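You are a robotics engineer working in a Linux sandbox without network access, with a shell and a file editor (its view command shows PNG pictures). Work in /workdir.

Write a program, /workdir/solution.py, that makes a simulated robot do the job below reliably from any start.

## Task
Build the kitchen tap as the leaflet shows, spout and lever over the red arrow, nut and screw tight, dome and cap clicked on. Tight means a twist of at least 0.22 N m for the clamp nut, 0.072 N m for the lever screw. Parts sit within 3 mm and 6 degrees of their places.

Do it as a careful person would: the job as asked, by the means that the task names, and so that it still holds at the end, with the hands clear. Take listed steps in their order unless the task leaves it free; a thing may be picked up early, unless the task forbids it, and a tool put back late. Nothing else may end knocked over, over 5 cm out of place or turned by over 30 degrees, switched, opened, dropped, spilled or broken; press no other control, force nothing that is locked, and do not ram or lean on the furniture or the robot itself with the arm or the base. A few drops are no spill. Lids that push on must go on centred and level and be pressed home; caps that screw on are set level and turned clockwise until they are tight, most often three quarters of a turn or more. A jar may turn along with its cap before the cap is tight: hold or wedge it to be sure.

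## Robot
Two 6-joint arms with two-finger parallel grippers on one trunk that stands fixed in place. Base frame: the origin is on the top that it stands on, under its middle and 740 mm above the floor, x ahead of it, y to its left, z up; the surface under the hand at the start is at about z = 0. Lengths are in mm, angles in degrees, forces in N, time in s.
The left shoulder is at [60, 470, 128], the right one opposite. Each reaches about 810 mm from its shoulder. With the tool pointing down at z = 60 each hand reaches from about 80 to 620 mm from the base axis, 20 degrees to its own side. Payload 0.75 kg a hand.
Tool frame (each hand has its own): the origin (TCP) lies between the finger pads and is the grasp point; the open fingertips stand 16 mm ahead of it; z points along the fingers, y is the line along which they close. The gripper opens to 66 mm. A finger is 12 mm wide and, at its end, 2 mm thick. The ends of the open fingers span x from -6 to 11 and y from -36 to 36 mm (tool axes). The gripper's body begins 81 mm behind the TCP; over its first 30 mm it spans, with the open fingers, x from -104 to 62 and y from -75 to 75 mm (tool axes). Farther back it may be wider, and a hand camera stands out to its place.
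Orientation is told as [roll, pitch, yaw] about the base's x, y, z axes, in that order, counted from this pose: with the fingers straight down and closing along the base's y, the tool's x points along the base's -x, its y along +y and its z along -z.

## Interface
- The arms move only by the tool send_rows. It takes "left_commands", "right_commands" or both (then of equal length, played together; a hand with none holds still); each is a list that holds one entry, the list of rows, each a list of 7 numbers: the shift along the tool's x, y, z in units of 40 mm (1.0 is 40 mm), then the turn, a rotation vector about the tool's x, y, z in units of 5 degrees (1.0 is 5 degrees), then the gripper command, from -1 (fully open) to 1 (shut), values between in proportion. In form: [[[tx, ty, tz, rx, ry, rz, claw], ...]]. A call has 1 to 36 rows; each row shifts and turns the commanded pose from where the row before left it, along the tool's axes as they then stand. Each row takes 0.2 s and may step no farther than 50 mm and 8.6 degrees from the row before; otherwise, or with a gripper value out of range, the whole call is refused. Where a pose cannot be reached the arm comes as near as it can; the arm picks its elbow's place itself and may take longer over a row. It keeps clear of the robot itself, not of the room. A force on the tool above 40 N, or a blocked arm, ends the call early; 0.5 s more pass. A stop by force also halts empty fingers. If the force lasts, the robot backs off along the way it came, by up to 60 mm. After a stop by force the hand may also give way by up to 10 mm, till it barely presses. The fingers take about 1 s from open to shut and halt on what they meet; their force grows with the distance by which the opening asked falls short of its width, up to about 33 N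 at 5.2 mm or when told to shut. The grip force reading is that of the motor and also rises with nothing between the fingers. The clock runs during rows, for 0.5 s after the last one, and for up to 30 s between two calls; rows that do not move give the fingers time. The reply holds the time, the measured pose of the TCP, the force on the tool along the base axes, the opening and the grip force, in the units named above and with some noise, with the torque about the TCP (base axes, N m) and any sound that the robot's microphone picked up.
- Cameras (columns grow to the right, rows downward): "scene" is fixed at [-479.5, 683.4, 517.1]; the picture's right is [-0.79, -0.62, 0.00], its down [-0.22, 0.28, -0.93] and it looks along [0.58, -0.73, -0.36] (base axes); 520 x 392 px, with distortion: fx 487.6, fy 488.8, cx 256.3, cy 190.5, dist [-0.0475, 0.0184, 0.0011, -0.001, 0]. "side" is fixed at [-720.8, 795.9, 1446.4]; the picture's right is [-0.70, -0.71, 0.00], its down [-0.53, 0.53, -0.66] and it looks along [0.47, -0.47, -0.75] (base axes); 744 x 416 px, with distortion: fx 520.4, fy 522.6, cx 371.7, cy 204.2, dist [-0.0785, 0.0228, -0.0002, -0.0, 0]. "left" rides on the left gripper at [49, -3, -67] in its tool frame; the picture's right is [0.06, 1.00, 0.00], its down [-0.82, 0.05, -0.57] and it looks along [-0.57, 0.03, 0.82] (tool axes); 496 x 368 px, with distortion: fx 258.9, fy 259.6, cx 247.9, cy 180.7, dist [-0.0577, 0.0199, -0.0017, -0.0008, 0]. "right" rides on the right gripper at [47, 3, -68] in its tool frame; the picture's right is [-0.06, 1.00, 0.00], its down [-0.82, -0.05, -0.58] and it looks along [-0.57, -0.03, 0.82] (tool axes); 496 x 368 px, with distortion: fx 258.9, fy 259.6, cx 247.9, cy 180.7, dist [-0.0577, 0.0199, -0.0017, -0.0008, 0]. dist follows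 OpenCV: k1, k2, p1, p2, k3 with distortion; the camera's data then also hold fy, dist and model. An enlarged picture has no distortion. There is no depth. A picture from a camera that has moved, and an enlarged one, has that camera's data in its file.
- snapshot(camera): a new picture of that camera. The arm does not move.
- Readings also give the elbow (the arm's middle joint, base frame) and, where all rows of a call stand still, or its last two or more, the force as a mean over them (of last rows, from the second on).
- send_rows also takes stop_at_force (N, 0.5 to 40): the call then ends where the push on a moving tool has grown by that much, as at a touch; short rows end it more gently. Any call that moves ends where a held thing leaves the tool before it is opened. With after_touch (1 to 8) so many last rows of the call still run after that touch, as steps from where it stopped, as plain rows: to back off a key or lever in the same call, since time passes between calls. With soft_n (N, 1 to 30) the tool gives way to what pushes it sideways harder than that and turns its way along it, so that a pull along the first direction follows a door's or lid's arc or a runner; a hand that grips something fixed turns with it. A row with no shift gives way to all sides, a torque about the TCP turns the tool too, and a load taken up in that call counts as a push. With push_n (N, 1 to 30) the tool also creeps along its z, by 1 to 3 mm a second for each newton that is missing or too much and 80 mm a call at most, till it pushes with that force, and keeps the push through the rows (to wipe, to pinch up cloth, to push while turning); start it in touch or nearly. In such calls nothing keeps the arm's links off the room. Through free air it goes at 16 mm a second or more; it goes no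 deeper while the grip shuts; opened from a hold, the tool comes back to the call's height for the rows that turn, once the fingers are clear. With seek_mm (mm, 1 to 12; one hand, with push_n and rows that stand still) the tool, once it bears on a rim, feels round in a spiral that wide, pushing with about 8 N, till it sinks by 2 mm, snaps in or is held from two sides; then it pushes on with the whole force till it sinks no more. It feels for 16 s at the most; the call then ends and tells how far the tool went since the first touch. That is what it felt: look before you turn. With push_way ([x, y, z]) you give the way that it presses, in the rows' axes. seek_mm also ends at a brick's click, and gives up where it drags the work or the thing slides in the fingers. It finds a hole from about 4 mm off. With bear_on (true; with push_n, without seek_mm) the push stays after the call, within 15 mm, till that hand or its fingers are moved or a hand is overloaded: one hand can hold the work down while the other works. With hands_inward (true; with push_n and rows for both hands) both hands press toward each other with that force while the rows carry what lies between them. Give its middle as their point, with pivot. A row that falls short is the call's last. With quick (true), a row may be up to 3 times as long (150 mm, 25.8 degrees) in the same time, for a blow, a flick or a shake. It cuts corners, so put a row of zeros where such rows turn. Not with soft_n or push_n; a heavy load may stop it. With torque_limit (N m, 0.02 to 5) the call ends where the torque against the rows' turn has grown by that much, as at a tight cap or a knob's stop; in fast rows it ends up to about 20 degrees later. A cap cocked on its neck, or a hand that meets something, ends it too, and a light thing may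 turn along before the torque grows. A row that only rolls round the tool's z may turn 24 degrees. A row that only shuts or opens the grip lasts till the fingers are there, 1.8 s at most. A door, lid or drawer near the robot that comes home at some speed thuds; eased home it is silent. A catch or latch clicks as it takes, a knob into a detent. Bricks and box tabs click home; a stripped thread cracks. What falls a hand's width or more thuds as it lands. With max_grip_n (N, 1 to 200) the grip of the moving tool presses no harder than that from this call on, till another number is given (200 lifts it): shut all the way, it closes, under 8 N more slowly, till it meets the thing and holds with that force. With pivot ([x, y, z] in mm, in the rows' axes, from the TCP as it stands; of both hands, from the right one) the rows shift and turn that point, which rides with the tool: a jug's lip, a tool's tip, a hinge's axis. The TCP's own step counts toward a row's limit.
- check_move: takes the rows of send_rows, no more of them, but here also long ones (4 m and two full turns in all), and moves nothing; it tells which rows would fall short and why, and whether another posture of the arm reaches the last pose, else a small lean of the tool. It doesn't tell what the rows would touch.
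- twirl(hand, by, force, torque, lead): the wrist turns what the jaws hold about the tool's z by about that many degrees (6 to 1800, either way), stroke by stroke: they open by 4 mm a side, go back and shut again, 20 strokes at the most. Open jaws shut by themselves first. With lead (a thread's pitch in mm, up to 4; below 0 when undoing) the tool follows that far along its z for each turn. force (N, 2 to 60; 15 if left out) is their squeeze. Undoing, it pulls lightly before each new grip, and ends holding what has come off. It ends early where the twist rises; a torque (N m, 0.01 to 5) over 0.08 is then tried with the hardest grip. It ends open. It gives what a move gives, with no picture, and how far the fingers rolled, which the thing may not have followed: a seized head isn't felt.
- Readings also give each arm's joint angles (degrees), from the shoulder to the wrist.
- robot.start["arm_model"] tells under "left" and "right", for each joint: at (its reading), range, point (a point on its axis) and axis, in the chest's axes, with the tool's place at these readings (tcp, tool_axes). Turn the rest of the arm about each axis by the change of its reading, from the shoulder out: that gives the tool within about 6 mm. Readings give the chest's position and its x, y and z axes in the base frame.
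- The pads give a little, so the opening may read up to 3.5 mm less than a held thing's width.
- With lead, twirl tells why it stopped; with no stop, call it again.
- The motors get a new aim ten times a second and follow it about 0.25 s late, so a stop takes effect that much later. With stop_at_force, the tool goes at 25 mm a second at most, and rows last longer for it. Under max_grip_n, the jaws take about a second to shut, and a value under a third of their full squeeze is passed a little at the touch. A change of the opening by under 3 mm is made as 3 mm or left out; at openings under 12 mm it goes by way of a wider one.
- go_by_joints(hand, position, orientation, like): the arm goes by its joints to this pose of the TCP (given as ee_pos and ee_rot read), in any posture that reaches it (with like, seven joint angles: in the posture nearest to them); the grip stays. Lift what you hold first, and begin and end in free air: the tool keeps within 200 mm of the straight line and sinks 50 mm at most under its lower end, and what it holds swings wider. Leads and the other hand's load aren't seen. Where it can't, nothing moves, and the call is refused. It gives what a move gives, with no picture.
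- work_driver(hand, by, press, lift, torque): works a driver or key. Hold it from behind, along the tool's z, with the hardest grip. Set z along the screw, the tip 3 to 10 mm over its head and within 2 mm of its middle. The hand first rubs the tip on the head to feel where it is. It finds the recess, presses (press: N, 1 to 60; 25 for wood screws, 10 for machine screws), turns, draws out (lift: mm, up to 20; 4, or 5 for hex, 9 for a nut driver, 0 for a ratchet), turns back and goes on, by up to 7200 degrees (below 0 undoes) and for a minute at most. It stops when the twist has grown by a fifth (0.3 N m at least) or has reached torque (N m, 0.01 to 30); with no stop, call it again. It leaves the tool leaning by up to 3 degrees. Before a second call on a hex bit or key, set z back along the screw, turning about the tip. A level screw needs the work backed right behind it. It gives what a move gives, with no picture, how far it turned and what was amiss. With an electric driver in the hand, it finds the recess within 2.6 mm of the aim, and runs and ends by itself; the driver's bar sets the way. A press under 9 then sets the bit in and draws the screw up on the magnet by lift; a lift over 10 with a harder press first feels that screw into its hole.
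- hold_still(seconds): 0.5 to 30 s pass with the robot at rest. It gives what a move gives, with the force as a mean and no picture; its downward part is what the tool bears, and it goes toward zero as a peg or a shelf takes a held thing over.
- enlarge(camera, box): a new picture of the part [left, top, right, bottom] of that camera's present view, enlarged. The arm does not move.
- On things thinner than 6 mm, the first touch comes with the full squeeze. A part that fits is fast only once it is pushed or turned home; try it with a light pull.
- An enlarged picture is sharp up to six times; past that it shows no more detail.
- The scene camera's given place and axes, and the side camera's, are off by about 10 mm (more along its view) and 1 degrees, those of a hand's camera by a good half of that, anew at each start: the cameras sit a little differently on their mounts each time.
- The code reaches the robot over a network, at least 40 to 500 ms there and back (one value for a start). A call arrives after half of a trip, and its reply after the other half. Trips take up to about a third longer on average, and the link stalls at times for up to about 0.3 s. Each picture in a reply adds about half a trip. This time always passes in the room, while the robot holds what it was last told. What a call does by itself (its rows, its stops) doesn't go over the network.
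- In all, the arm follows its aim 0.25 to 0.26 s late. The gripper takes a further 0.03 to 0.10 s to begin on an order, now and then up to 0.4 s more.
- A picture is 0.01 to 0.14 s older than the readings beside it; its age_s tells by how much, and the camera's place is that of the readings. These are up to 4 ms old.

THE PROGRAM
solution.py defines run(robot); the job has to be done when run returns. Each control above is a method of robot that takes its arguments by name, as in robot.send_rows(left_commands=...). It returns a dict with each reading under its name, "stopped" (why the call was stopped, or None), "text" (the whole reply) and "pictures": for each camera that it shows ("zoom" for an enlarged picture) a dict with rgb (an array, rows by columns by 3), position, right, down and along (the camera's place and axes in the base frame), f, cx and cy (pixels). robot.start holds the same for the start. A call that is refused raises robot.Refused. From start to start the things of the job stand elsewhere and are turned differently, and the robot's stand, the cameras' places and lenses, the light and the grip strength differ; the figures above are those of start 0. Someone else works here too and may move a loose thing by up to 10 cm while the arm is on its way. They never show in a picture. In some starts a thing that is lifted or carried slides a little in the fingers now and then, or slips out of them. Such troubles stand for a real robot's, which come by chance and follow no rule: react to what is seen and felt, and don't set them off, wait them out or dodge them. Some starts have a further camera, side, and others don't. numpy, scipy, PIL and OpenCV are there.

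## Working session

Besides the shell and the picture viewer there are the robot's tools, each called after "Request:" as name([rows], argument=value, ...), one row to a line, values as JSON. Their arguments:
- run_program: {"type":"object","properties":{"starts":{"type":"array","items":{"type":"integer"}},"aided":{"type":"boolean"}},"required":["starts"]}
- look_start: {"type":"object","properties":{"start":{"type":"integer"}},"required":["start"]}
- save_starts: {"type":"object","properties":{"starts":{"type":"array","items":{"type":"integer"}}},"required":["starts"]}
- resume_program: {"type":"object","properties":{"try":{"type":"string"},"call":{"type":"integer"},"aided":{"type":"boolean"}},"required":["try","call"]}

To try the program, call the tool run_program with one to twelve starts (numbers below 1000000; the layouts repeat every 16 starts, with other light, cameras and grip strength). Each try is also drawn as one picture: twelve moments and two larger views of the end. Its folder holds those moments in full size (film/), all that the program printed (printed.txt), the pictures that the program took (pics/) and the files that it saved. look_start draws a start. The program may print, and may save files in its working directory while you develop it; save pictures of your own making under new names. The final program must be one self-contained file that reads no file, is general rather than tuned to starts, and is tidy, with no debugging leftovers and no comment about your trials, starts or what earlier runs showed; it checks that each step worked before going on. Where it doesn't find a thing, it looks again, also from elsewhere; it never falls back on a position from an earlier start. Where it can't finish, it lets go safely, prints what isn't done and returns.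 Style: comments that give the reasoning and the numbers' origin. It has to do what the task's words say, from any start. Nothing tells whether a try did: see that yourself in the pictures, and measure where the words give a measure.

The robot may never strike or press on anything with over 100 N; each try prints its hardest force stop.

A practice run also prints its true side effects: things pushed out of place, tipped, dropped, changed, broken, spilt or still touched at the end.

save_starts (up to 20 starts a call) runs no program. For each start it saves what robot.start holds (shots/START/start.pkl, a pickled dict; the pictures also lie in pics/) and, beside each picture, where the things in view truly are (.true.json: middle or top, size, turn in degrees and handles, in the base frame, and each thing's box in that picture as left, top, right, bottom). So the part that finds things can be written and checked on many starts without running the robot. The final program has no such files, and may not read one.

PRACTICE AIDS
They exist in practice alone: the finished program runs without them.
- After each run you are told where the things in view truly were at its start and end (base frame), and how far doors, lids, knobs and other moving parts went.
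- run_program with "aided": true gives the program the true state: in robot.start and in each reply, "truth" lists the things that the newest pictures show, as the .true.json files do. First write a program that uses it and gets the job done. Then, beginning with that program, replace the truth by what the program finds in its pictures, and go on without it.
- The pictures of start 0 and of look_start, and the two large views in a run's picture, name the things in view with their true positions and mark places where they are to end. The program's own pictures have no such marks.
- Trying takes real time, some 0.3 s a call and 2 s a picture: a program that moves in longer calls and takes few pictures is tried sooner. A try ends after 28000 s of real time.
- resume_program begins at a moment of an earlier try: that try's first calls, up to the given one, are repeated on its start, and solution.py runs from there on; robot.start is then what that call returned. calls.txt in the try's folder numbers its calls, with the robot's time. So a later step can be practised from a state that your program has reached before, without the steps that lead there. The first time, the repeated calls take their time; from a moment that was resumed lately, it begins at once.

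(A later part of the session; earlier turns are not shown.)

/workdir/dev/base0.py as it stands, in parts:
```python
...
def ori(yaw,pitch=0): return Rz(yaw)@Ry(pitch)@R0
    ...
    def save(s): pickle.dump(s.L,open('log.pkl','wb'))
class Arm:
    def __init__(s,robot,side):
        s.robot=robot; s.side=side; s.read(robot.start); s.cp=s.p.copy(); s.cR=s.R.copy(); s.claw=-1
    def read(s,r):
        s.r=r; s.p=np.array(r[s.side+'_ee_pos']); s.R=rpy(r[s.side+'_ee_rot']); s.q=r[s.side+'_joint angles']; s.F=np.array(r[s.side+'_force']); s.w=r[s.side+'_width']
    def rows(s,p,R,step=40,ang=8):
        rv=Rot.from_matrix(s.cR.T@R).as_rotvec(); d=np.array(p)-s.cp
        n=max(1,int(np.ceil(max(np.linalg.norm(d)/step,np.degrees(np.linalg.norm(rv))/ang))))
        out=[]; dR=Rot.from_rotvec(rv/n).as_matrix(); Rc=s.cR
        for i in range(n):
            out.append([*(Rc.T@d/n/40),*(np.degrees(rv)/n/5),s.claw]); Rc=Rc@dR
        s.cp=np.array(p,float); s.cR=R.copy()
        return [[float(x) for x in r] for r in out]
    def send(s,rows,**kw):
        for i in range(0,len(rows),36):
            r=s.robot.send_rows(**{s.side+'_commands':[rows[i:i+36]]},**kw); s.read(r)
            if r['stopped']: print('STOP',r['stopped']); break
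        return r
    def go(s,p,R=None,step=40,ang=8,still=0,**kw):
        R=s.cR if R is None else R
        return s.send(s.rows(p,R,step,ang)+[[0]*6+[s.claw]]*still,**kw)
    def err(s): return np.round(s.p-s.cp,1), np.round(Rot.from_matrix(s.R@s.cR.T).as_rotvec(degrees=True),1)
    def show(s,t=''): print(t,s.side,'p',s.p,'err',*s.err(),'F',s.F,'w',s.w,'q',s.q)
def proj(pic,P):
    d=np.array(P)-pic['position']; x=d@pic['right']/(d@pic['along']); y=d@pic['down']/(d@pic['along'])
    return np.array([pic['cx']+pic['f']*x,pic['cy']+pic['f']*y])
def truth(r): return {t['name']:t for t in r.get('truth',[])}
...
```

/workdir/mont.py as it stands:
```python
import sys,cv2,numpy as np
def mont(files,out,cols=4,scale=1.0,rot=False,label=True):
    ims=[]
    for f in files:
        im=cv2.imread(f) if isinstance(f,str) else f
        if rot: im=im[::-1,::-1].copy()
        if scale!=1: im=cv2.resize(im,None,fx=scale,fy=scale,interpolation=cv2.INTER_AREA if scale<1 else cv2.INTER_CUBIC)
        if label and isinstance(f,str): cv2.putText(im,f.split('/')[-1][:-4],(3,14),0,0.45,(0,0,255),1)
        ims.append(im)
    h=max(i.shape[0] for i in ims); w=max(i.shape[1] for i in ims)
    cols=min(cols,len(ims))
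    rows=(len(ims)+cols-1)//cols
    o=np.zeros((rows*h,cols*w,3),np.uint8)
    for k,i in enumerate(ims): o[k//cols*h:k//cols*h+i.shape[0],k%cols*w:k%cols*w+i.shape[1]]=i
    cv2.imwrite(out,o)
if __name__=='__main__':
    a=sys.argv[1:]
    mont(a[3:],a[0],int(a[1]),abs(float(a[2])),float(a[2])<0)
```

Request:
run_program(starts=[15], aided=true)

```text
start 15: the program crashed; ended at 44 s after 51 calls; force stops 0; side effects: none; picture: runs/003_start15/film.png
truly, at the start (base frame, mm): base ring middle [379.0, 204.0, 5.0], turned 154.0 degrees; tap spout middle [63.0, 210.0, 28.0], turned -124.0 degrees; slip ring middle [215.0, 270.0, 15.0], turned -90.0 degrees; tap cartridge middle [476.0, -57.0, 33.0], turned 79.0 degrees; tap lever middle [452.0, -377.0, 7.0], turned 178.0 degrees; clamp nut middle [377.0, -58.0, 7.0], turned -143.0 degrees; dome cover middle [184.0, -150.0, 12.0], turned -42.0 degrees; lever screw middle [345.0, -210.0, 3.0], turned -63.0 degrees; lever cap middle [218.0, -428.0, 5.0], turned -45.0 degrees; cross screwdriver middle [409.0, -235.0, 106.0], turned 92.0 degrees; leaflet middle [611.0, 25.0, 133.0], turned -90.0 degrees
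truly, at the end (base frame, mm): base ring middle [379.0, 204.0, 5.0], turned 154.0 degrees; tap spout middle [63.0, 210.0, 28.0], turned -124.0 degrees; slip ring middle [215.0, 270.0, 15.0], turned -90.0 degrees; tap cartridge middle [476.0, -57.0, 33.0], turned 79.0 degrees; tap lever middle [452.0, -377.0, 7.0], turned 178.0 degrees; clamp nut middle [377.0, -58.0, 7.0], turned -143.0 degrees; dome cover middle [184.0, -150.0, 12.0], turned -42.0 degrees; lever screw middle [345.0, -210.0, 3.0], turned -63.0 degrees; lever cap middle [218.0, -428.0, 5.0], turned -45.0 degrees; cross screwdriver middle [409.0, -235.0, 106.0], turned 92.0 degrees; leaflet middle [611.0, 25.0, 133.0], turned -90.0 degrees
103.6, 0.0, 107.4, 40.6]
-z right p [ 200.  -350.2  304.5] err [ 0.  -0.2 -1.5] [-0.3  0.3  0. ] F [-0.1  1.9 -0.3] w 66.0 q [40.6, -30.6, 0.0, 103.6, 0.0, 107.4, 40.5]
-z right p [ 200.  -350.2  304.5] err [ 0.  -0.2 -0.5] [-0.3  0.3  0. ] F [ 0.6 -0.3 -0.6] w 66.0 q [40.6, -30.6, 0.0, 103.6, 0.0, 107.4, 40.5]
-z right p [ 200.2 -350.   304.5] err [0.2 0.  0.5] [-0.3  0.2  0. ] F [1.7 1.  1.8] w 66.0 q [40.6, -30.6, 0.0, 103.6, 0.0, 107.4, 40.5]
-z right p [ 200.6 -349.6  304.6] err [0.6 0.4 1.6] [-0.1  0.1  0. ] F [1.2 1.8 2.5] w 66.0 q [40.6, -30.6, 0.0, 103.6, 0.0, 107.1, 40.5]
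-z right p [ 201.  -349.6  303.5] err [1.  0.4 1.5] [-0.1  0.1  0. ] F [1.6 1.8 3.2] w 66.0 q [40.6, -30.6, 0.0, 103.8, 0.0, 106.9, 40.5]
-z right p [ 201.2 -349.3  300.9] err [ 1.2  0.7 -0.1] [-0.2  0.2  0. ] F [2.  1.7 4. ] w 66.0 q [40.5, -30.6, 0.0, 104.3, 0.0, 106.6, 40.5]
-z right p [ 201.5 -349.2  300.7] err [1.5 0.8 0.7] [-0.1  0.1  0. ] F [1.4 2.7 3.7] w 66.0 q [40.5, -30.6, 0.0, 104.3, 0.0, 106.4, 40.4]
view left p [375.4 116.4 120. ] err [ -4.4 -86.8  28.1] [ -7.6 -16.8  21.7] F [ 0.9 -0.8  2.2] w 66.0 q [46.5, 38.0, 0.0, 55.3, 4.3, 103.5, 24.7]
view left p [328.6 138.3  68.4] err [  -3.8 -112.3    6.6] [ -7.8 -16.9  21.9] F [ 0.  -0.2  3.4] w 66.0 q [61.1, 8.1, 0.0, 119.1, -41.6, 34.5, 68.9]
view left p [204.8 115.4  74.6] err [ -11.  -153.8  -27.3] [ -7.7 -17.2  21.7] F [ 0.6 -1.9  2.6] w 66.0 q [63.4, 20.1, 0.0, 94.3, 8.6, 80.4, 38.7]
Traceback (most recent call last):
  File "solution.py", line 55, in run
    try: main(robot)
         ~~~~^^^^^^^
  File "solution.py", line 75, in main
    view(L,T[n]['centre'],-45,35,170,sz); view(L,T[n]['centre'],-45,-15,170,sz)
    ~~~~^^^^^^^^^^^^^^^^^^^^^^^^^^^^^^^^
  File "solution.py", line 73, in view
    robot.enlarge(camera=A.side,box=[int(u[0]-h*1.3),int(u[1]-h),int(u[0]+h*1.3),int(u[1]+h)])
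    ~~~~~~~~~~~~~^^^^^^^^^^^^^^^^^^^^^^^^^^^^^^^^^^^^^^^^^^^^^^^^^^^^^^^^^^^^^^^^^^^^^^^^^^^^^
  File "solution.py", line 22, in f
    r=getattr(s.r,name)(**kw); s.add(name,kw,r); return r
Refused: -3 is not a number from 0 to 368
```

```bash
cd /workdir; cat runs/003*/printed.txt | cut -c1-170; ls runs/003*
```

```text
 right p [ 202.6 -347.3  302.1] err [2.6 2.7 2.1] [-0.1  0.1  0.1] F [3.2 0.6 3.3] w 66.0 q [40.7, -30.1, 0.0, 103.8, 0.0, 106.5, 40.6]
zero right p [ 201.8 -348.   301.4] err [1.8 2.  1.4] [-0.2  0.1  0.1] F [3.2 2.1 4.4] w 66.0 q [40.8, -30.4, 0.0, 104.1, 0.0, 106.5, 40.6]
zero right p [ 201.8 -348.   301.4] err [1.8 2.  1.4] [-0.2  0.1  0.1] F [2.9 2.1 3.9] w 66.0 q [40.8, -30.4, 0.0, 104.1, 0.0, 106.5, 40.6]
zero right p [ 201.8 -348.   301.4] err [1.8 2.  1.4] [-0.2  0.1  0.1] F [4.2 2.3 3.7] w 66.0 q [40.8, -30.4, 0.0, 104.1, 0.0, 106.5, 40.6]
+x right p [ 201.8 -348.   301.4] err [0.8 2.  1.4] [-0.2  0.1  0.1] F [2.7 2.5 3.1] w 66.0 q [40.7, -30.4, 0.0, 104.1, 0.0, 106.5, 40.6]
+x right p [ 202.5 -349.   300.7] err [0.5 1.  0.7] [-0.2  0.2  0. ] F [2.2 2.1 3.3] w 66.0 q [40.3, -30.4, 0.0, 104.2, 0.0, 106.4, 40.3]
+x right p [ 202.8 -349.2  300.6] err [-0.2  0.8  0.6] [-0.2  0.1  0. ] F [2.2 2.1 4.1] w 66.0 q [40.2, -30.4, 0.0, 104.2, 0.0, 106.4, 40.2]
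+x right p [ 203.3 -350.1  300.7] err [-0.7 -0.1  0.7] [-0.2  0.1  0. ] F [0.4 2.4 1.4] w 66.0 q [39.9, -30.4, 0.0, 104.2, 0.0, 106.4, 39.9]
+x right p [ 203.6 -350.4  300.7] err [-1.4 -0.4  0.7] [-0.2  0.1  0. ] F [-0.7  0.7  0.4] w 66.0 q [39.8, -30.4, 0.0, 104.2, 0.0, 106.4, 39.8]
+x right p [ 203.6 -350.4  300.7] err [-2.4 -0.4  0.7] [-0.2  0.1  0. ] F [ 0.5  0.8 -0.3] w 66.0 q [39.8, -30.4, 0.0, 104.2, 0.0, 106.4, 39.8]
+x right p [ 204.5 -350.6  300.5] err [-2.5 -0.6  0.5] [-0.1  0.1  0. ] F [-1.2 -0.8 -0.2] w 66.0 q [39.6, -30.4, 0.0, 104.2, 0.0, 106.3, 39.5]
+x right p [ 205.4 -351.1  300.5] err [-2.6 -1.1  0.5] [0. 0. 0.] F [-2.4 -0.6 -1.3] w 66.0 q [39.3, -30.4, 0.0, 104.2, 0.0, 106.2, 39.3]
-x right p [ 205.5 -351.1  300.5] err [-1.5 -1.1  0.5] [ 0.  -0.1  0. ] F [-0.6 -0.6  1.2] w 66.0 q [39.3, -30.4, 0.0, 104.2, 0.0, 106.1, 39.3]
-x right p [ 205.3 -350.2  300.6] err [-0.7 -0.2  0.6] [ 0.1 -0.1  0.1] F [0.7 0.8 2.9] w 66.0 q [39.5, -30.4, 0.0, 104.2, 0.0, 106.0, 39.4]
-x right p [ 205.  -350.1  300.3] err [ 0.  -0.1  0.3] [ 0.  -0.1  0.1] F [2.5 0.8 4.4] w 66.0 q [39.6, -30.4, 0.0, 104.3, 0.0, 106.0, 39.5]
-x right p [ 204.6 -349.5  300.3] err [0.6 0.5 0.3] [ 0.  -0.1  0.1] F [1.5 2.1 3.3] w 66.0 q [39.8, -30.4, 0.0, 104.3, 0.0, 106.0, 39.7]
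-x right p [ 204.1 -349.2  299.3] err [ 1.1  0.8 -0.7] [-0.1 -0.   0.1] F [3.4 2.  3. ] w 66.0 q [40.0, -30.4, 0.0, 104.5, 0.0, 106.0, 39.9]
-x right p [ 204.1 -349.2  299.3] err [ 2.1  0.8 -0.7] [-0.1 -0.   0.1] F [3.  1.9 2.6] w 66.0 q [40.0, -30.4, 0.0, 104.5, 0.0, 106.0, 39.9]
-x right p [ 203.2 -348.7  299.5] err [ 2.2  1.3 -0.5] [-0.1 -0.   0.1] F [4.2 2.7 2.9] w 66.0 q [40.3, -30.4, 0.0, 104.5, 0.0, 106.0, 40.2]
-x right p [ 202.6 -348.6  299.4] err [ 2.6  1.4 -0.6] [-0.1 -0.   0.1] F [3.8 2.  2.7] w 66.0 q [40.4, -30.5, 0.0, 104.6, 0.0, 106.0, 40.3]
+z right p [ 202.  -349.1  299.2] err [ 2.   0.9 -1.8] [-0.1  0.1  0.1] F [2.7 1.9 1.3] w 66.0 q [40.5, -30.6, 0.0, 104.6, 0.0, 106.1, 40.4]
+z right p [ 201.6 -349.3  299.2] err [ 1.6  0.7 -2.8] [-0.2  0.2  0.1] F [ 2.4  0.  -1.5] w 66.0 q [40.5, -30.6, 0.0, 104.6, 0.0, 106.2, 40.4]
+z right p [ 201.  -349.2  299.4] err [ 1.   0.8 -3.6] [-0.3  0.3  0.1] F [ 1.5  0.5 -3.3] w 66.0 q [40.5, -30.6, 0.0, 104.6, 0.0, 106.4, 40.4]
+z right p [ 200.4 -349.2  299.7] err [ 0.4  0.8 -4.3] [-0.4  0.4  0.1] F [ 0.5  0.1 -4.3] w 66.0 q [40.7, -30.5, 0.0, 104.5, 0.0, 106.6, 40.6]
+z right p [ 200.4 -349.2  301.1] err [ 0.4  0.8 -3.9] [-0.3  0.3  0.1] F [-0.2 -0.5 -4.4] w 66.0 q [40.7, -30.5, 0.0, 104.3, 0.0, 106.8, 40.6]
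+z right p [ 199.8 -349.6  302. ] err [-0.2  0.4 -4. ] [-0.4  0.4  0.1] F [-0.3  0.2 -4.2] w 66.0 q [40.7, -30.6, 0.0, 104.0, 0.0, 107.1, 40.6]
+z right p [ 200.  -349.8  304.3] err [ 0.   0.2 -2.7] [-0.3  0.3  0. ] F [-0.4  0.8 -3.5] w 66.0 q [40.7, -30.6, 0.0, 103.6, 0.0, 107.4, 40.6]
+z right p [ 199.8 -349.9  304.5] err [-0.2  0.1 -3.5] [-0.3  0.3  0. ] F [ 0.2  0.1 -3.4] w 66.0 q [40.7, -30.5, 0.0, 103.6, 0.0, 107.4, 40.6]
-z right p [ 199.9 -350.   304.5] err [-0.1  0.  -2.5] [-0.3  0.3  0. ] F [ 0.3  0.6 -2.1] w 66.0 q [40.6, -30.6, 0.0, 103.6, 0.0, 107.4, 40.6]
-z right p [ 200.  -350.2  304.5] err [ 0.  -0.2 -1.5] [-0.3  0.3  0. ] F [-0.1  1.9 -0.3] w 66.0 q [40.6, -30.6, 0.0, 103.6, 0.0, 107.4, 40.5]
-z right p [ 200.  -350.2  304.5] err [ 0.  -0.2 -0.5] [-0.3  0.3  0. ] F [ 0.6 -0.3 -0.6] w 66.0 q [40.6, -30.6, 0.0, 103.6, 0.0, 107.4, 40.5]
-z right p [ 200.2 -350.   304.5] err [0.2 0.  0.5] [-0.3  0.2  0. ] F [1.7 1.  1.8] w 66.0 q [40.6, -30.6, 0.0, 103.6, 0.0, 107.4, 40.5]
-z right p [ 200.6 -349.6  304.6] err [0.6 0.4 1.6] [-0.1  0.1  0. ] F [1.2 1.8 2.5] w 66.0 q [40.6, -30.6, 0.0, 103.6, 0.0, 107.1, 40.5]
-z right p [ 201.  -349.6  303.5] err [1.  0.4 1.5] [-0.1  0.1  0. ] F [1.6 1.8 3.2] w 66.0 q [40.6, -30.6, 0.0, 103.8, 0.0, 106.9, 40.5]
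-z right p [ 201.2 -349.3  300.9] err [ 1.2  0.7 -0.1] [-0.2  0.2  0. ] F [2.  1.7 4. ] w 66.0 q [40.5, -30.6, 0.0, 104.3, 0.0, 106.6, 40.5]
-z right p [ 201.5 -349.2  300.7] err [1.5 0.8 0.7] [-0.1  0.1  0. ] F [1.4 2.7 3.7] w 66.0 q [40.5, -30.6, 0.0, 104.3, 0.0, 106.4, 40.4]
view left p [375.4 116.4 120. ] err [ -4.4 -86.8  28.1] [ -7.6 -16.8  21.7] F [ 0.9 -0.8  2.2] w 66.0 q [46.5, 38.0, 0.0, 55.3, 4.3, 103.5, 24.7]
view left p [328.6 138.3  68.4] err [  -3.8 -112.3    6.6] [ -7.8 -16.9  21.9] F [ 0.  -0.2  3.4] w 66.0 q [61.1, 8.1, 0.0, 119.1, -41.6, 34.5, 68.9]
view left p [204.8 115.4  74.6] err [ -11.  -153.8  -27.3] [ -7.7 -17.2  21.7] F [ 0.6 -1.9  2.6] w 66.0 q [63.4, 20.1, 0.0, 94.3, 8.6, 80.4, 38.7]
Traceback (most recent call last):
  File "solution.py", line 55, in run
    try: main(robot)
         ~~~~^^^^^^^
  File "solution.py", line 75, in main
    view(L,T[n]['centre'],-45,35,170,sz); view(L,T[n]['centre'],-45,-15,170,sz)
    ~~~~^^^^^^^^^^^^^^^^^^^^^^^^^^^^^^^^
  File "solution.py", line 73, in view
    robot.enlarge(camera=A.side,box=[int(u[0]-h*1.3),int(u[1]-h),int(u[0]+h*1.3),int(u[1]+h)])
    ~~~~~~~~~~~~~^^^^^^^^^^^^^^^^^^^^^^^^^^^^^^^^^^^^^^^^^^^^^^^^^^^^^^^^^^^^^^^^^^^^^^^^^^^^^
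  File "solution.py", line 22, in f
    r=getattr(s.r,name)(**kw); s.add(name,kw,r); return r
Refused: -3 is not a number from 0 to 368
calls.txt
film
film.png
log.pkl
pics
printed.txt
solution.py
```

```bash
cd /workdir; python3 -c "
import pickle
L=pickle.load(open('runs/003_start15/log.pkl','rb'))
for n,kw,r in L[37:41]:
    print(n,[l for l in r['text'].split('\n') if not l.startswith(('right','chest'))]); print([k for k in r if not k.startswith(('right','left_'))])
"
```

```text
send_rows ['clock: 29.8', 'left_ee_pos: [286.7, 48.1, 266.8]', 'left_ee_rot: [0.7, 0.4, 0.0]', 'left_force: [-0.3, 0.7, 0.1]', 'left_mean force: [-0.34, -0.19, 0.32]', 'left_moment: [0.03, 0.08, -0.02]', 'left_width: 66.0', 'left_grasp_force: 0.0', 'left_joint angles: [61.7, 30.2, 0.0, 38.6, 0.1, 112.1, 61.7]', 'left_elbow: [156.1, 292.0, 358.0]', "left joints allow a turn about the tool's z of: [230.0, -110.0]"]
['stopped', 'text', 'clock', "left joints allow a turn about the tool's z of", 'chest position', 'chest axes', 'truth', 'pictures']
send_rows ['clock: 31.4', 'left_ee_pos: [330.8, 125.2, 256.4]', 'left_ee_rot: [3.4, 16.8, -21.4]', 'left_force: [-5.3, 7.0, -4.0]', 'left_moment: [-0.15, -0.11, 0.02]', 'left_width: 66.0', 'left_grasp_force: 0.0', 'left_joint angles: [49.7, 32.4, 0.0, 38.6, 5.9, 125.4, 30.5]', 'left_elbow: [196.9, 309.0, 349.1]', 'left hand out of reach, approached as far as the arm can: row 5 (row 5: joint 5 at its end (1 is at the shoulder); short by 22.0 mm and 7.0 degrees)', "left joints allow a turn about the tool's z of: [200.0, -140.0]"]
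['stopped', 'text', 'clock', 'left hand out of reach, approached as far as the arm can', "left joints allow a turn about the tool's z of", 'chest position', 'chest axes', 'truth', 'pictures']
send_rows ['clock: 33.0', 'left_ee_pos: [375.4, 116.4, 120.0]', 'left_ee_rot: [3.2, 16.9, -21.7]', 'left_force: [0.9, -0.8, 2.2]', 'left_moment: [0.11, 0.15, -0.02]', 'left_width: 66.0', 'left_grasp_force: 0.0', 'left_joint angles: [46.5, 38.0, 0.0, 55.3, 4.3, 103.5, 24.7]', 'left_elbow: [219.0, 302.2, 327.9]', "left joints allow a turn about the tool's z of: [200.0, -150.0]"]
['stopped', 'text', 'clock', "left joints allow a turn about the tool's z of", 'chest position', 'chest axes', 'truth', 'pictures']
snapshot ['taken']
['stopped', 'text', 'taken', 'truth', 'pictures', 'pic']
```

```bash
cd /workdir; python3 - <<'E'
s=open('dev/base0.py').read()
s=s.replace("class Arm:","""class Chain:
    J=[0,1,3,4,5,6]
    def __init__(s,start,side):
        m=start['arm_model'][side]; A=np.array(start['chest axes']).T; c=np.array(start['chest position'])
        s.at=np.array(m['at'])[s.J]; s.lim=np.array(m['range'])[s.J]
        s.pt=np.array(m['point'])[s.J]@A.T+c; ax=np.array(m['axis'])[s.J]@A.T; s.ax=ax/np.linalg.norm(ax,axis=1)[:,None]
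        s.p0=A@m['tcp']+c; s.R0=Rot.from_matrix(A@np.array(m['tool_axes']).T).as_matrix()
    def fk(s,q):
        R=np.eye(3); t=np.zeros(3); ax=[]; pt=[]
        for i in range(6):
            ax.append(R@s.ax[i]); pt.append(R@s.pt[i]+t)
            Q=cv2.Rodrigues(s.ax[i]*np.radians(q[i]-s.at[i]))[0]
            t=t+R@(s.pt[i]-Q@s.pt[i]); R=R@Q
        p=R@s.p0+t; ax=np.array(ax)
        return p,R@s.R0,np.vstack([np.cross(ax,p-np.array(pt)).T*np.pi/180,ax.T])
    def ik(s,p,R,q):
        q=np.array(q,float)
        for i in range(60):
            a,B,J=s.fk(q); e=np.r_[p-a,np.degrees(cv2.Rodrigues(R@B.T)[0].ravel())]
            if np.abs(e).max()<1e-3: return q
            d=np.linalg.solve(J.T@J+1e-4*np.eye(6),J.T@e); q+=d*min(1,15/np.abs(d).max())
        return None
    def margin(s,q): return -99 if q is None else min((q-s.lim[:,0]).min(),(s.lim[:,1]-q).min())
class Arm:""")
s=s.replace("s.read(robot.start); s.cp","s.ch=Chain(robot.start,side); s.read(robot.start); s.cp")
s=s.replace("s.q=r[s.side+'_joint angles']","s.q=np.array(r[s.side+'_joint angles'])[Chain.J]")
s=s.replace("""            if r['stopped']: print('STOP',r['stopped']); break
""","""            ex=[l for l in r['text'].split('\\n') if not l.startswith(('left_','right_','chest','clock')) and 'joints allow' not in l]
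            if ex: print('  >>',ex)
            if r['stopped'] or 'out of reach' in r['text']: print('STOP',r['stopped']); s.cp=s.p.copy(); s.cR=s.R.copy(); break
""")
s+='''
def box(u,hw,hh):
    b=[u[0]-hw,u[1]-hh,u[0]+hw,u[1]+hh]
    return [int(np.clip(v,0,m)) for v,m in zip(b,[496,368,496,368])]
'''
open('dev/base0.py','w').write(s)
E
cat > dev/e1.py <<'E'
def main(robot):
    T=truth(robot.start)
    L=Arm(robot,'left'); R=Arm(robot,'right')
    R.go([200,-350,300],ori(0)); R.show()
    def view(A,P,yaw,pitch,dist,size):
        c=np.array([48,0,-67.5]); a=np.array([-0.57,0,0.82])
        for dy in [0,20,-20,40,-40,60,-60,80,-80,100,-100]:
            Rt=ori(yaw+dy,pitch); p=np.array(P)-Rt@(c+a*dist)
            if min(A.ch.margin(A.ch.ik(x,Rt,A.q)) for x in (p,np.array([*p[:2],max(p[2],240)])))>4: break
        else: print('no view'); return
        A.go([*A.cp[:2],max(A.cp[2],240)]); A.go([*p[:2],max(p[2],240)],Rt); A.go(p,Rt,still=1); A.show('view')
        pic=robot.snapshot(camera=A.side)['pictures'][A.side]
        u=proj(pic,P); h=size/dist*259/2+18
        robot.enlarge(camera=A.side,box=box(u,h*1.3,h))
    for n,sz in [('base ring',54),('slip ring',60)]:
        view(L,T[n]['centre'],20,35,170,sz); view(L,T[n]['centre'],0,-15,170,sz)
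    view(L,T['tap spout']['centre'],0,35,300,170)
    view(L,[290,15,110],20,35,170,50);view(L,[290,15,90],-20,0,200,90); view(L,[290,15,90],-60,-35,200,90)
    L.go([*L.cp[:2],260]); L.go([250,350,300],ori(-40))
    for n,sz in [('dome cover',54),('lever cap',22),('clamp nut',47),('tap lever',80)]:
        view(R,T[n]['centre'],-30,35,170,sz); view(R,T[n]['centre'],10,-15,170,sz)
    view(R,T['lever screw']['centre'],0,0,170,20)
    view(R,T['tap cartridge']['centre'],60,0,330,70)
    view(R,[409,-235,130],0,-35,260,170)
    view(R,[409,-235,209],-30,35,170,40)
    view(R,[290,15,100],90,-20,180,70)
E
cat dev/base0.py dev/e1.py > solution.py
```

```text
(no output)
```

Request:
run_program(starts=[15], aided=true)

```text
start 15: the program ran to its end; ended at 115 s after 108 calls; force stops 1, the hardest at 44 N; side effects: none; picture: runs/004_start15/film.png
truly, at the start (base frame, mm): base ring middle [379.0, 204.0, 5.0], turned 154.0 degrees; tap spout middle [63.0, 210.0, 28.0], turned -124.0 degrees; slip ring middle [215.0, 270.0, 15.0], turned -90.0 degrees; tap cartridge middle [476.0, -57.0, 33.0], turned 79.0 degrees; tap lever middle [452.0, -377.0, 7.0], turned 178.0 degrees; clamp nut middle [377.0, -58.0, 7.0], turned -143.0 degrees; dome cover middle [184.0, -150.0, 12.0], turned -42.0 degrees; lever screw middle [345.0, -210.0, 3.0], turned -63.0 degrees; lever cap middle [218.0, -428.0, 5.0], turned -45.0 degrees; cross screwdriver middle [409.0, -235.0, 106.0], turned 92.0 degrees; leaflet middle [611.0, 25.0, 133.0], turned -90.0 degrees
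truly, at the end (base frame, mm): base ring middle [379.0, 204.0, 5.0], turned 154.0 degrees; tap spout middle [63.0, 210.0, 28.0], turned -124.0 degrees; slip ring middle [215.0, 270.0, 15.0], turned -90.0 degrees; tap cartridge middle [476.0, -57.0, 33.0], turned 79.0 degrees; tap lever middle [452.0, -377.0, 7.0], turned 178.0 degrees; clamp nut middle [377.0, -58.0, 7.0], turned -143.0 degrees; dome cover middle [184.0, -150.0, 12.0], turned -42.0 degrees; lever screw middle [345.0, -210.0, 3.0], turned -63.0 degrees; lever cap middle [218.0, -428.0, 5.0], turned -45.0 degrees; cross screwdriver middle [411.0, -234.0, 106.0], turned 133.0 degrees; leaflet middle [611.0, 25.0, 133.0], turned -90.0 degrees
 -0.1] F [ 0.7 -0.3  3. ] w 66.0 q [ -3.5  -9.3 134.2  15.3  86.5  21.1]
  >> ["right hand out of reach, approached as far as the arm can: row 4 (row 4: the arm would meet the robot's body; short by 7.0 mm and 0.0 degrees)"]
STOP None
view right p [ 152.2 -437.8  106.9] err [0. 0. 0.] [0. 0. 0.] F [2.9 0.4 3.5] w 66.0 q [ 28.9 -67.1 157.1  -4.9  75.8  19.7]
view right p [379.3 -59.9  92. ] err [ 1.5 -1.  -1.9] [-0.4 -0.5  0.4] F [1.2 1.  3.2] w 66.0 q [39.5 34.9 71.2 35.4 77.2 79.9]
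view right p [312.3 -70.8  69. ] err [ 0.1 -1.4  5.2] [ 0.2 -0.3  0.4] F [-2.5 -1.8 16. ] w 65.0 q [ 62.7  21.3  93.1 -14.3  56.8  59.2]
view right p [ 455.3 -378.2   95.2] err [ 2.5 -0.3  1.3] [ 0.2 -0.4  0. ] F [ 0.8 -0.1  2.4] w 66.0 q [ 0.4 26.9 84.6 26.4 92.  45.6]
view right p [ 389.1 -388.7   66.2] err [ 1.9 -0.3  2.4] [ 0.3 -0.4  0.6] F [0.6 0.2 2.2] w 66.0 q [ 14.4  -3.6 128.7  -1.3  39.6   4.7]
  >> ['stops so far: 1, the hardest at 44 N', 'stopped in row 6 (right hand): the force on the tool passed its limit at 44 N (the readings are from after the stop); the commanded pose is now the measured one']
STOP stopped in row 6 (right hand): the force on the tool passed its limit at 44 N (the readings are from after the stop); the commanded pose is now the measured one
view right p [ 310.3 -205.5  107.8] err [0. 0. 0.] [0. 0. 0.] F [-1.  -0.5  1.2] w 66.0 q [ 47.7   1.9 111.5  -2.2  61.1  48.1]
  >> ['stops so far: 1, the hardest at 44 N']
  >> ['stops so far: 1, the hardest at 44 N']
  >> ['stops so far: 1, the hardest at 44 N']
view right p [ 405.4 -179.   240.7] err [-0.6 -0.7  4.6] [0.4 0.  0. ] F [0.8 2.3 2.4] w 66.0 q [ 40.   19.2  61.5   0.3  99.1 -20. ]
  >> ['stops so far: 1, the hardest at 44 N']
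  >> ['stops so far: 1, the hardest at 44 N']
  >> ['stops so far: 1, the hardest at 44 N']
view right p [ 242.5 -234.3  197.9] err [-0.9  0.7  6. ] [ 0.8 -0.1  0.1] F [-1.4  0.2  2.1] w 66.0 q [ 73.8 -20.5 123.6 -35.8  69.3  84.7]
  >> ['stops so far: 1, the hardest at 44 N']
  >> ['stops so far: 1, the hardest at 44 N']
  >> ['stops so far: 1, the hardest at 44 N']
view right p [ 408.4 -235.5  297.5] err [-1.4  0.4  1.6] [ 0.4  0.  -0.1] F [-8.1 -2.5 -4.8] w 66.0 q [ 19.   19.1  57.7  35.9 112.6  80.4]
  >> ['stops so far: 1, the hardest at 44 N']
  >> ['stops so far: 1, the hardest at 44 N']
  >> ['stops so far: 1, the hardest at 44 N']
view right p [290.2 -63.8 158.2] err [ 0.2 -0.1  1.6] [-0.4  0.1 -0.2] F [2.  1.9 2. ] w 66.0 q [ 55.8  11.3  91.   12.3  61.9 -38.3]
```

```bash
cd /workdir; grep -v '^view' runs/004*/printed.txt | cut -c1-250; python3 mont.py v/m.png 4 1 $(ls runs/004*/pics/*zoom.png | head -8);  python3 mont.py v/m2.png 4 1 $(ls runs/004*/pics/*zoom.png | tail -n +9)
```

```text
 right p [ 202.7 -347.2  302. ] err [2.7 2.8 2. ] [-0.1  0.1  0. ] F [3.1 0.6 3.4] w 66.0 q [ 40.7 -30.1 103.8   0.  106.5  40.6]
  >> ["right hand out of reach, approached as far as the arm can: row 4 (row 4: the arm would meet the robot's body; short by 7.0 mm and 0.0 degrees)"]
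STOP None
  >> ['stops so far: 1, the hardest at 44 N', 'stopped in row 6 (right hand): the force on the tool passed its limit at 44 N (the readings are from after the stop); the commanded pose is now the measured one']
STOP stopped in row 6 (right hand): the force on the tool passed its limit at 44 N (the readings are from after the stop); the commanded pose is now the measured one
  >> ['stops so far: 1, the hardest at 44 N']
  >> ['stops so far: 1, the hardest at 44 N']
  >> ['stops so far: 1, the hardest at 44 N']
  >> ['stops so far: 1, the hardest at 44 N']
  >> ['stops so far: 1, the hardest at 44 N']
  >> ['stops so far: 1, the hardest at 44 N']
  >> ['stops so far: 1, the hardest at 44 N']
  >> ['stops so far: 1, the hardest at 44 N']
  >> ['stops so far: 1, the hardest at 44 N']
  >> ['stops so far: 1, the hardest at 44 N']
  >> ['stops so far: 1, the hardest at 44 N']
  >> ['stops so far: 1, the hardest at 44 N']
```

View /workdir/v/m.png

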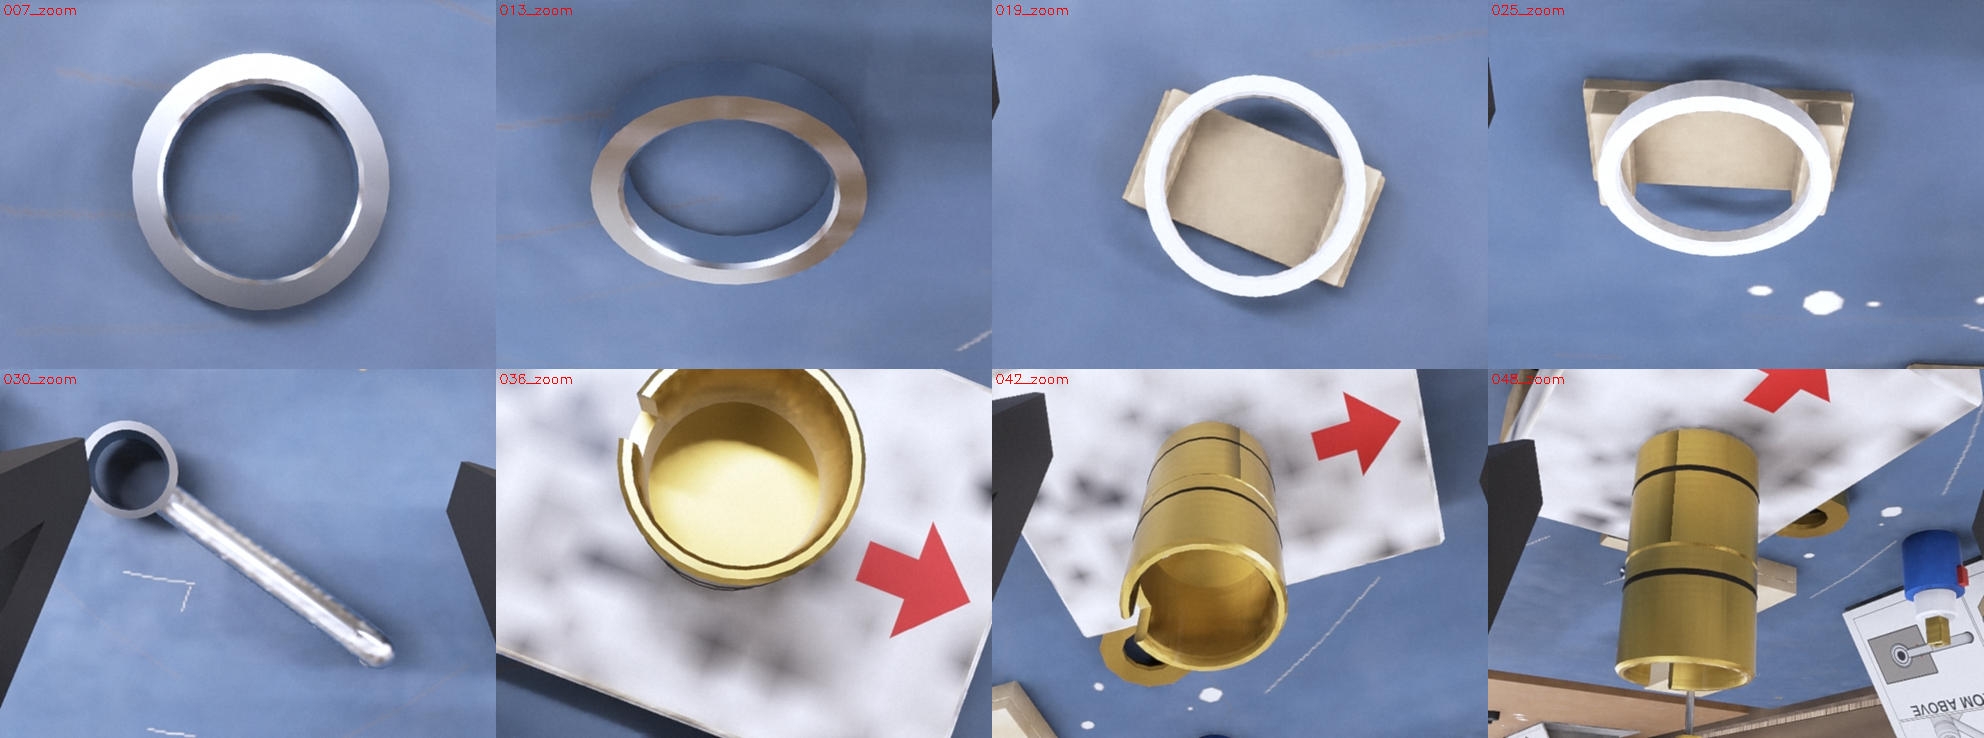

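View /workdir/v/m2.png

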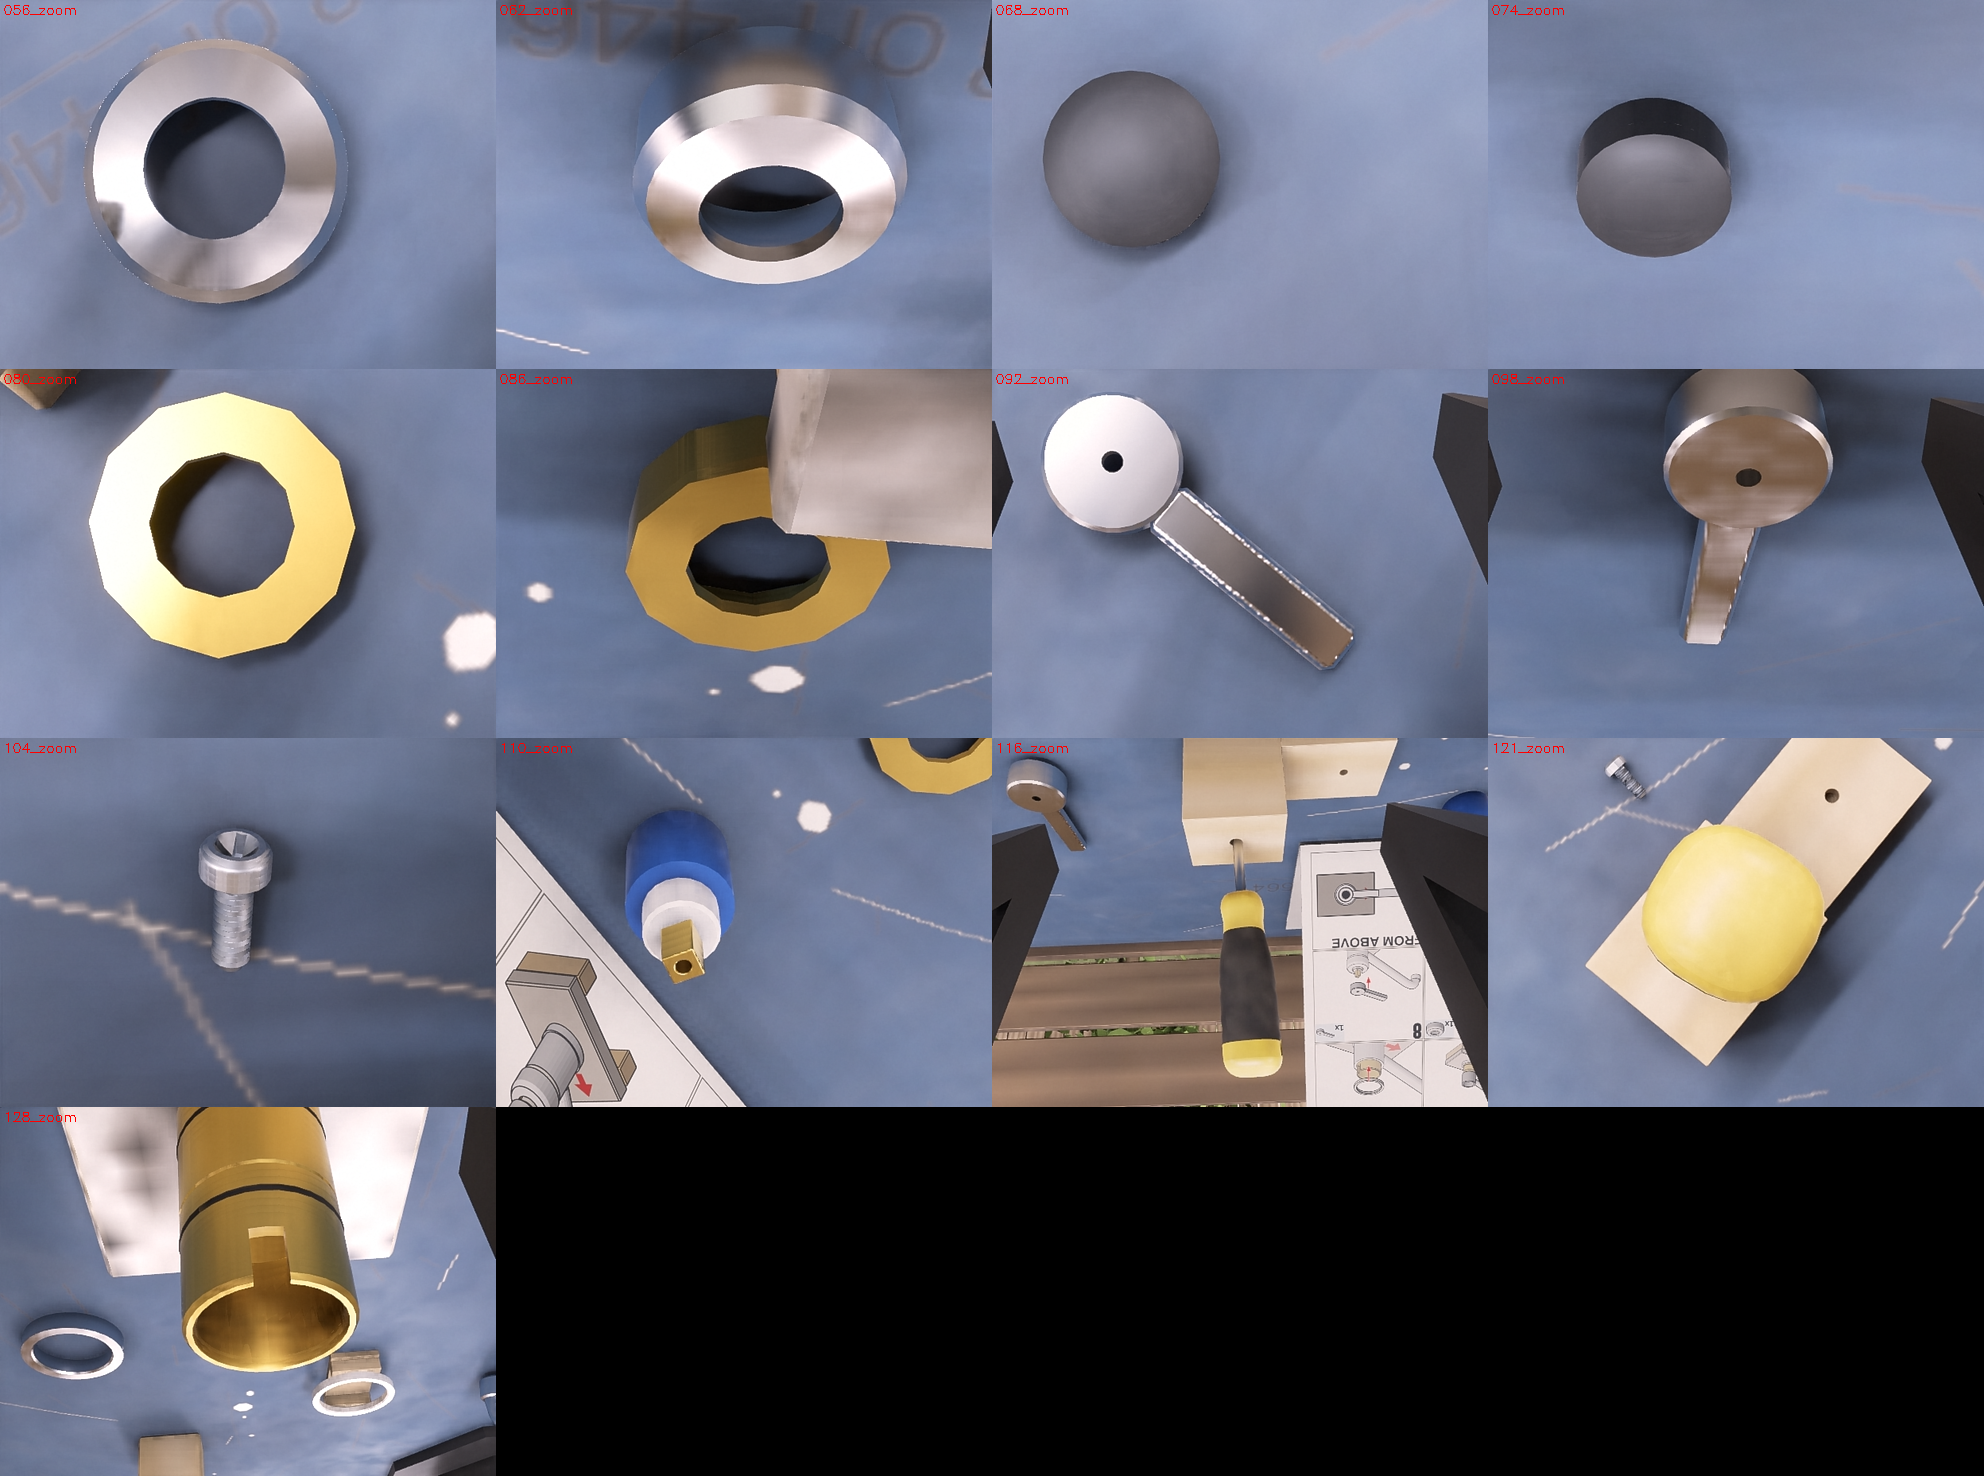

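```bash
cd /workdir
sed -i "s/if not l.startswith(('left_','right_','chest','clock'))/if not l.startswith(('left_','right_','chest','clock','stops so'))/" dev/base0.py
cat > dev/e2.py <<'E'
def main(robot):
    L=Arm(robot,'left'); R=Arm(robot,'right')
    R.go([200,-150,300],ori(90,-55)); R.show()
    L.go([200,200,300],ori(-90)); 
    for yaw,cl in [(-90,-1),(-90,1),(0,-1)]:
        L.claw=cl; L.go([200,200,270],ori(yaw),still=6); L.show()
        pic=robot.snapshot(camera='right')['pictures']['right']
        robot.enlarge(camera='right',box=box(proj(pic,L.p+[0,0,90]),125,93))
        robot.enlarge(camera='right',box=box(proj(pic,L.p+[0,0,10]),50,37))
    L.go([200,200,120],ori(0))
    for cl in [-1,-0.3,0.4,1]:
        L.claw=cl; L.go(L.cp,still=6); L.show()
        robot.snapshot(camera='left')
        robot.enlarge(camera='left',box=[130,60,370,238])
E
cat dev/base0.py dev/e2.py > solution.py
```

```text
(no output)
```

Request:
run_program(starts=[15], aided=true)

```text
start 15: the program ran to its end; ended at 28 s after 27 calls; force stops 0; side effects: none; picture: runs/005_start15/film.png
truly, at the start (base frame, mm): base ring middle [379.0, 204.0, 5.0], turned 154.0 degrees; tap spout middle [63.0, 210.0, 28.0], turned -124.0 degrees; slip ring middle [215.0, 270.0, 15.0], turned -90.0 degrees; tap cartridge middle [476.0, -57.0, 33.0], turned 79.0 degrees; tap lever middle [452.0, -377.0, 7.0], turned 178.0 degrees; clamp nut middle [377.0, -58.0, 7.0], turned -143.0 degrees; dome cover middle [184.0, -150.0, 12.0], turned -42.0 degrees; lever screw middle [345.0, -210.0, 3.0], turned -63.0 degrees; lever cap middle [218.0, -428.0, 5.0], turned -45.0 degrees; cross screwdriver middle [409.0, -235.0, 106.0], turned 92.0 degrees; leaflet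 middle [611.0, 25.0, 133.0], turned -90.0 degrees
truly, at the end (base frame, mm): base ring middle [379.0, 204.0, 5.0], turned 154.0 degrees; tap spout middle [63.0, 210.0, 28.0], turned -124.0 degrees; slip ring middle [215.0, 270.0, 15.0], turned -90.0 degrees; tap cartridge middle [476.0, -57.0, 33.0], turned 79.0 degrees; tap lever middle [452.0, -377.0, 7.0], turned 178.0 degrees; clamp nut middle [377.0, -58.0, 7.0], turned -143.0 degrees; dome cover middle [184.0, -150.0, 12.0], turned -42.0 degrees; lever screw middle [345.0, -210.0, 3.0], turned -63.0 degrees; lever cap middle [218.0, -428.0, 5.0], turned -45.0 degrees; cross screwdriver middle [409.0, -235.0, 106.0], turned 92.0 degrees; leaflet middle [611.0, 25.0, 133.0], turned -90.0 degrees
 right p [ 201.4 -151.2  299.7] err [ 1.4 -1.2 -0.3] [-0.4 -0.6 -0.4] F [ 2.1 -0.3  2.9] w 66.0 q [ 48.2 -28.5 119.4  43.2  51.4 -57.9]
 left p [201.6 199.5 268.8] err [ 1.6 -0.5 -1.2] [0.5 0.2 0.2] F [ 3.4 -6.5  3.5] w 66.0 q [ 62.4  -9.5  92.9  -0.1  97.2 -27.4]
 left p [201.1 200.2 267.9] err [ 1.1  0.2 -2.1] [0.3 0.3 0.2] F [ 1.2 -1.9 -0.5] w 0.0 q [ 62.3  -9.7  93.2   0.1  96.9 -27.5]
 left p [200.3 199.8 267.2] err [ 0.3 -0.2 -2.8] [ 0.4  0.2 -0.5] F [ 2.8 -4.4  2.7] w 66.0 q [62.6 -9.8 93.4  0.  96.8 62. ]
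 left p [199.8 201.  128.5] err [-0.2  1.   8.5] [-1.2 -0.6 -0.1] F [-1.  -0.4  3.4] w 66.0 q [ 62.5  -7.9 118.4   0.   68.2  62.3]
 left p [199.8 201.  128.1] err [-0.2  1.   8.1] [-1.1 -0.6 -0.1] F [-0.4  0.5  2.2] w 42.9 q [ 62.5  -7.8 118.4   0.   68.2  62.3]
 left p [199.8 201.  127.7] err [-0.2  1.   7.7] [-1.  -0.5 -0.1] F [-0.8  1.4  1.3] w 20.0 q [ 62.5  -7.8 118.4   0.   68.2  62.3]
 left p [199.8 201.  127.4] err [-0.2  1.   7.4] [-1.  -0.5 -0.1] F [-1.2  0.4  2.1] w 0.0 q [ 62.5  -7.7 118.4   0.   68.2  62.3]
```

```bash
cd /workdir; python3 mont.py v/m.png 4 1 $(ls runs/005*/pics/*zoom.png) $(ls runs/005*/pics/*left.png | tail -2)
```

```text
(no output)
```

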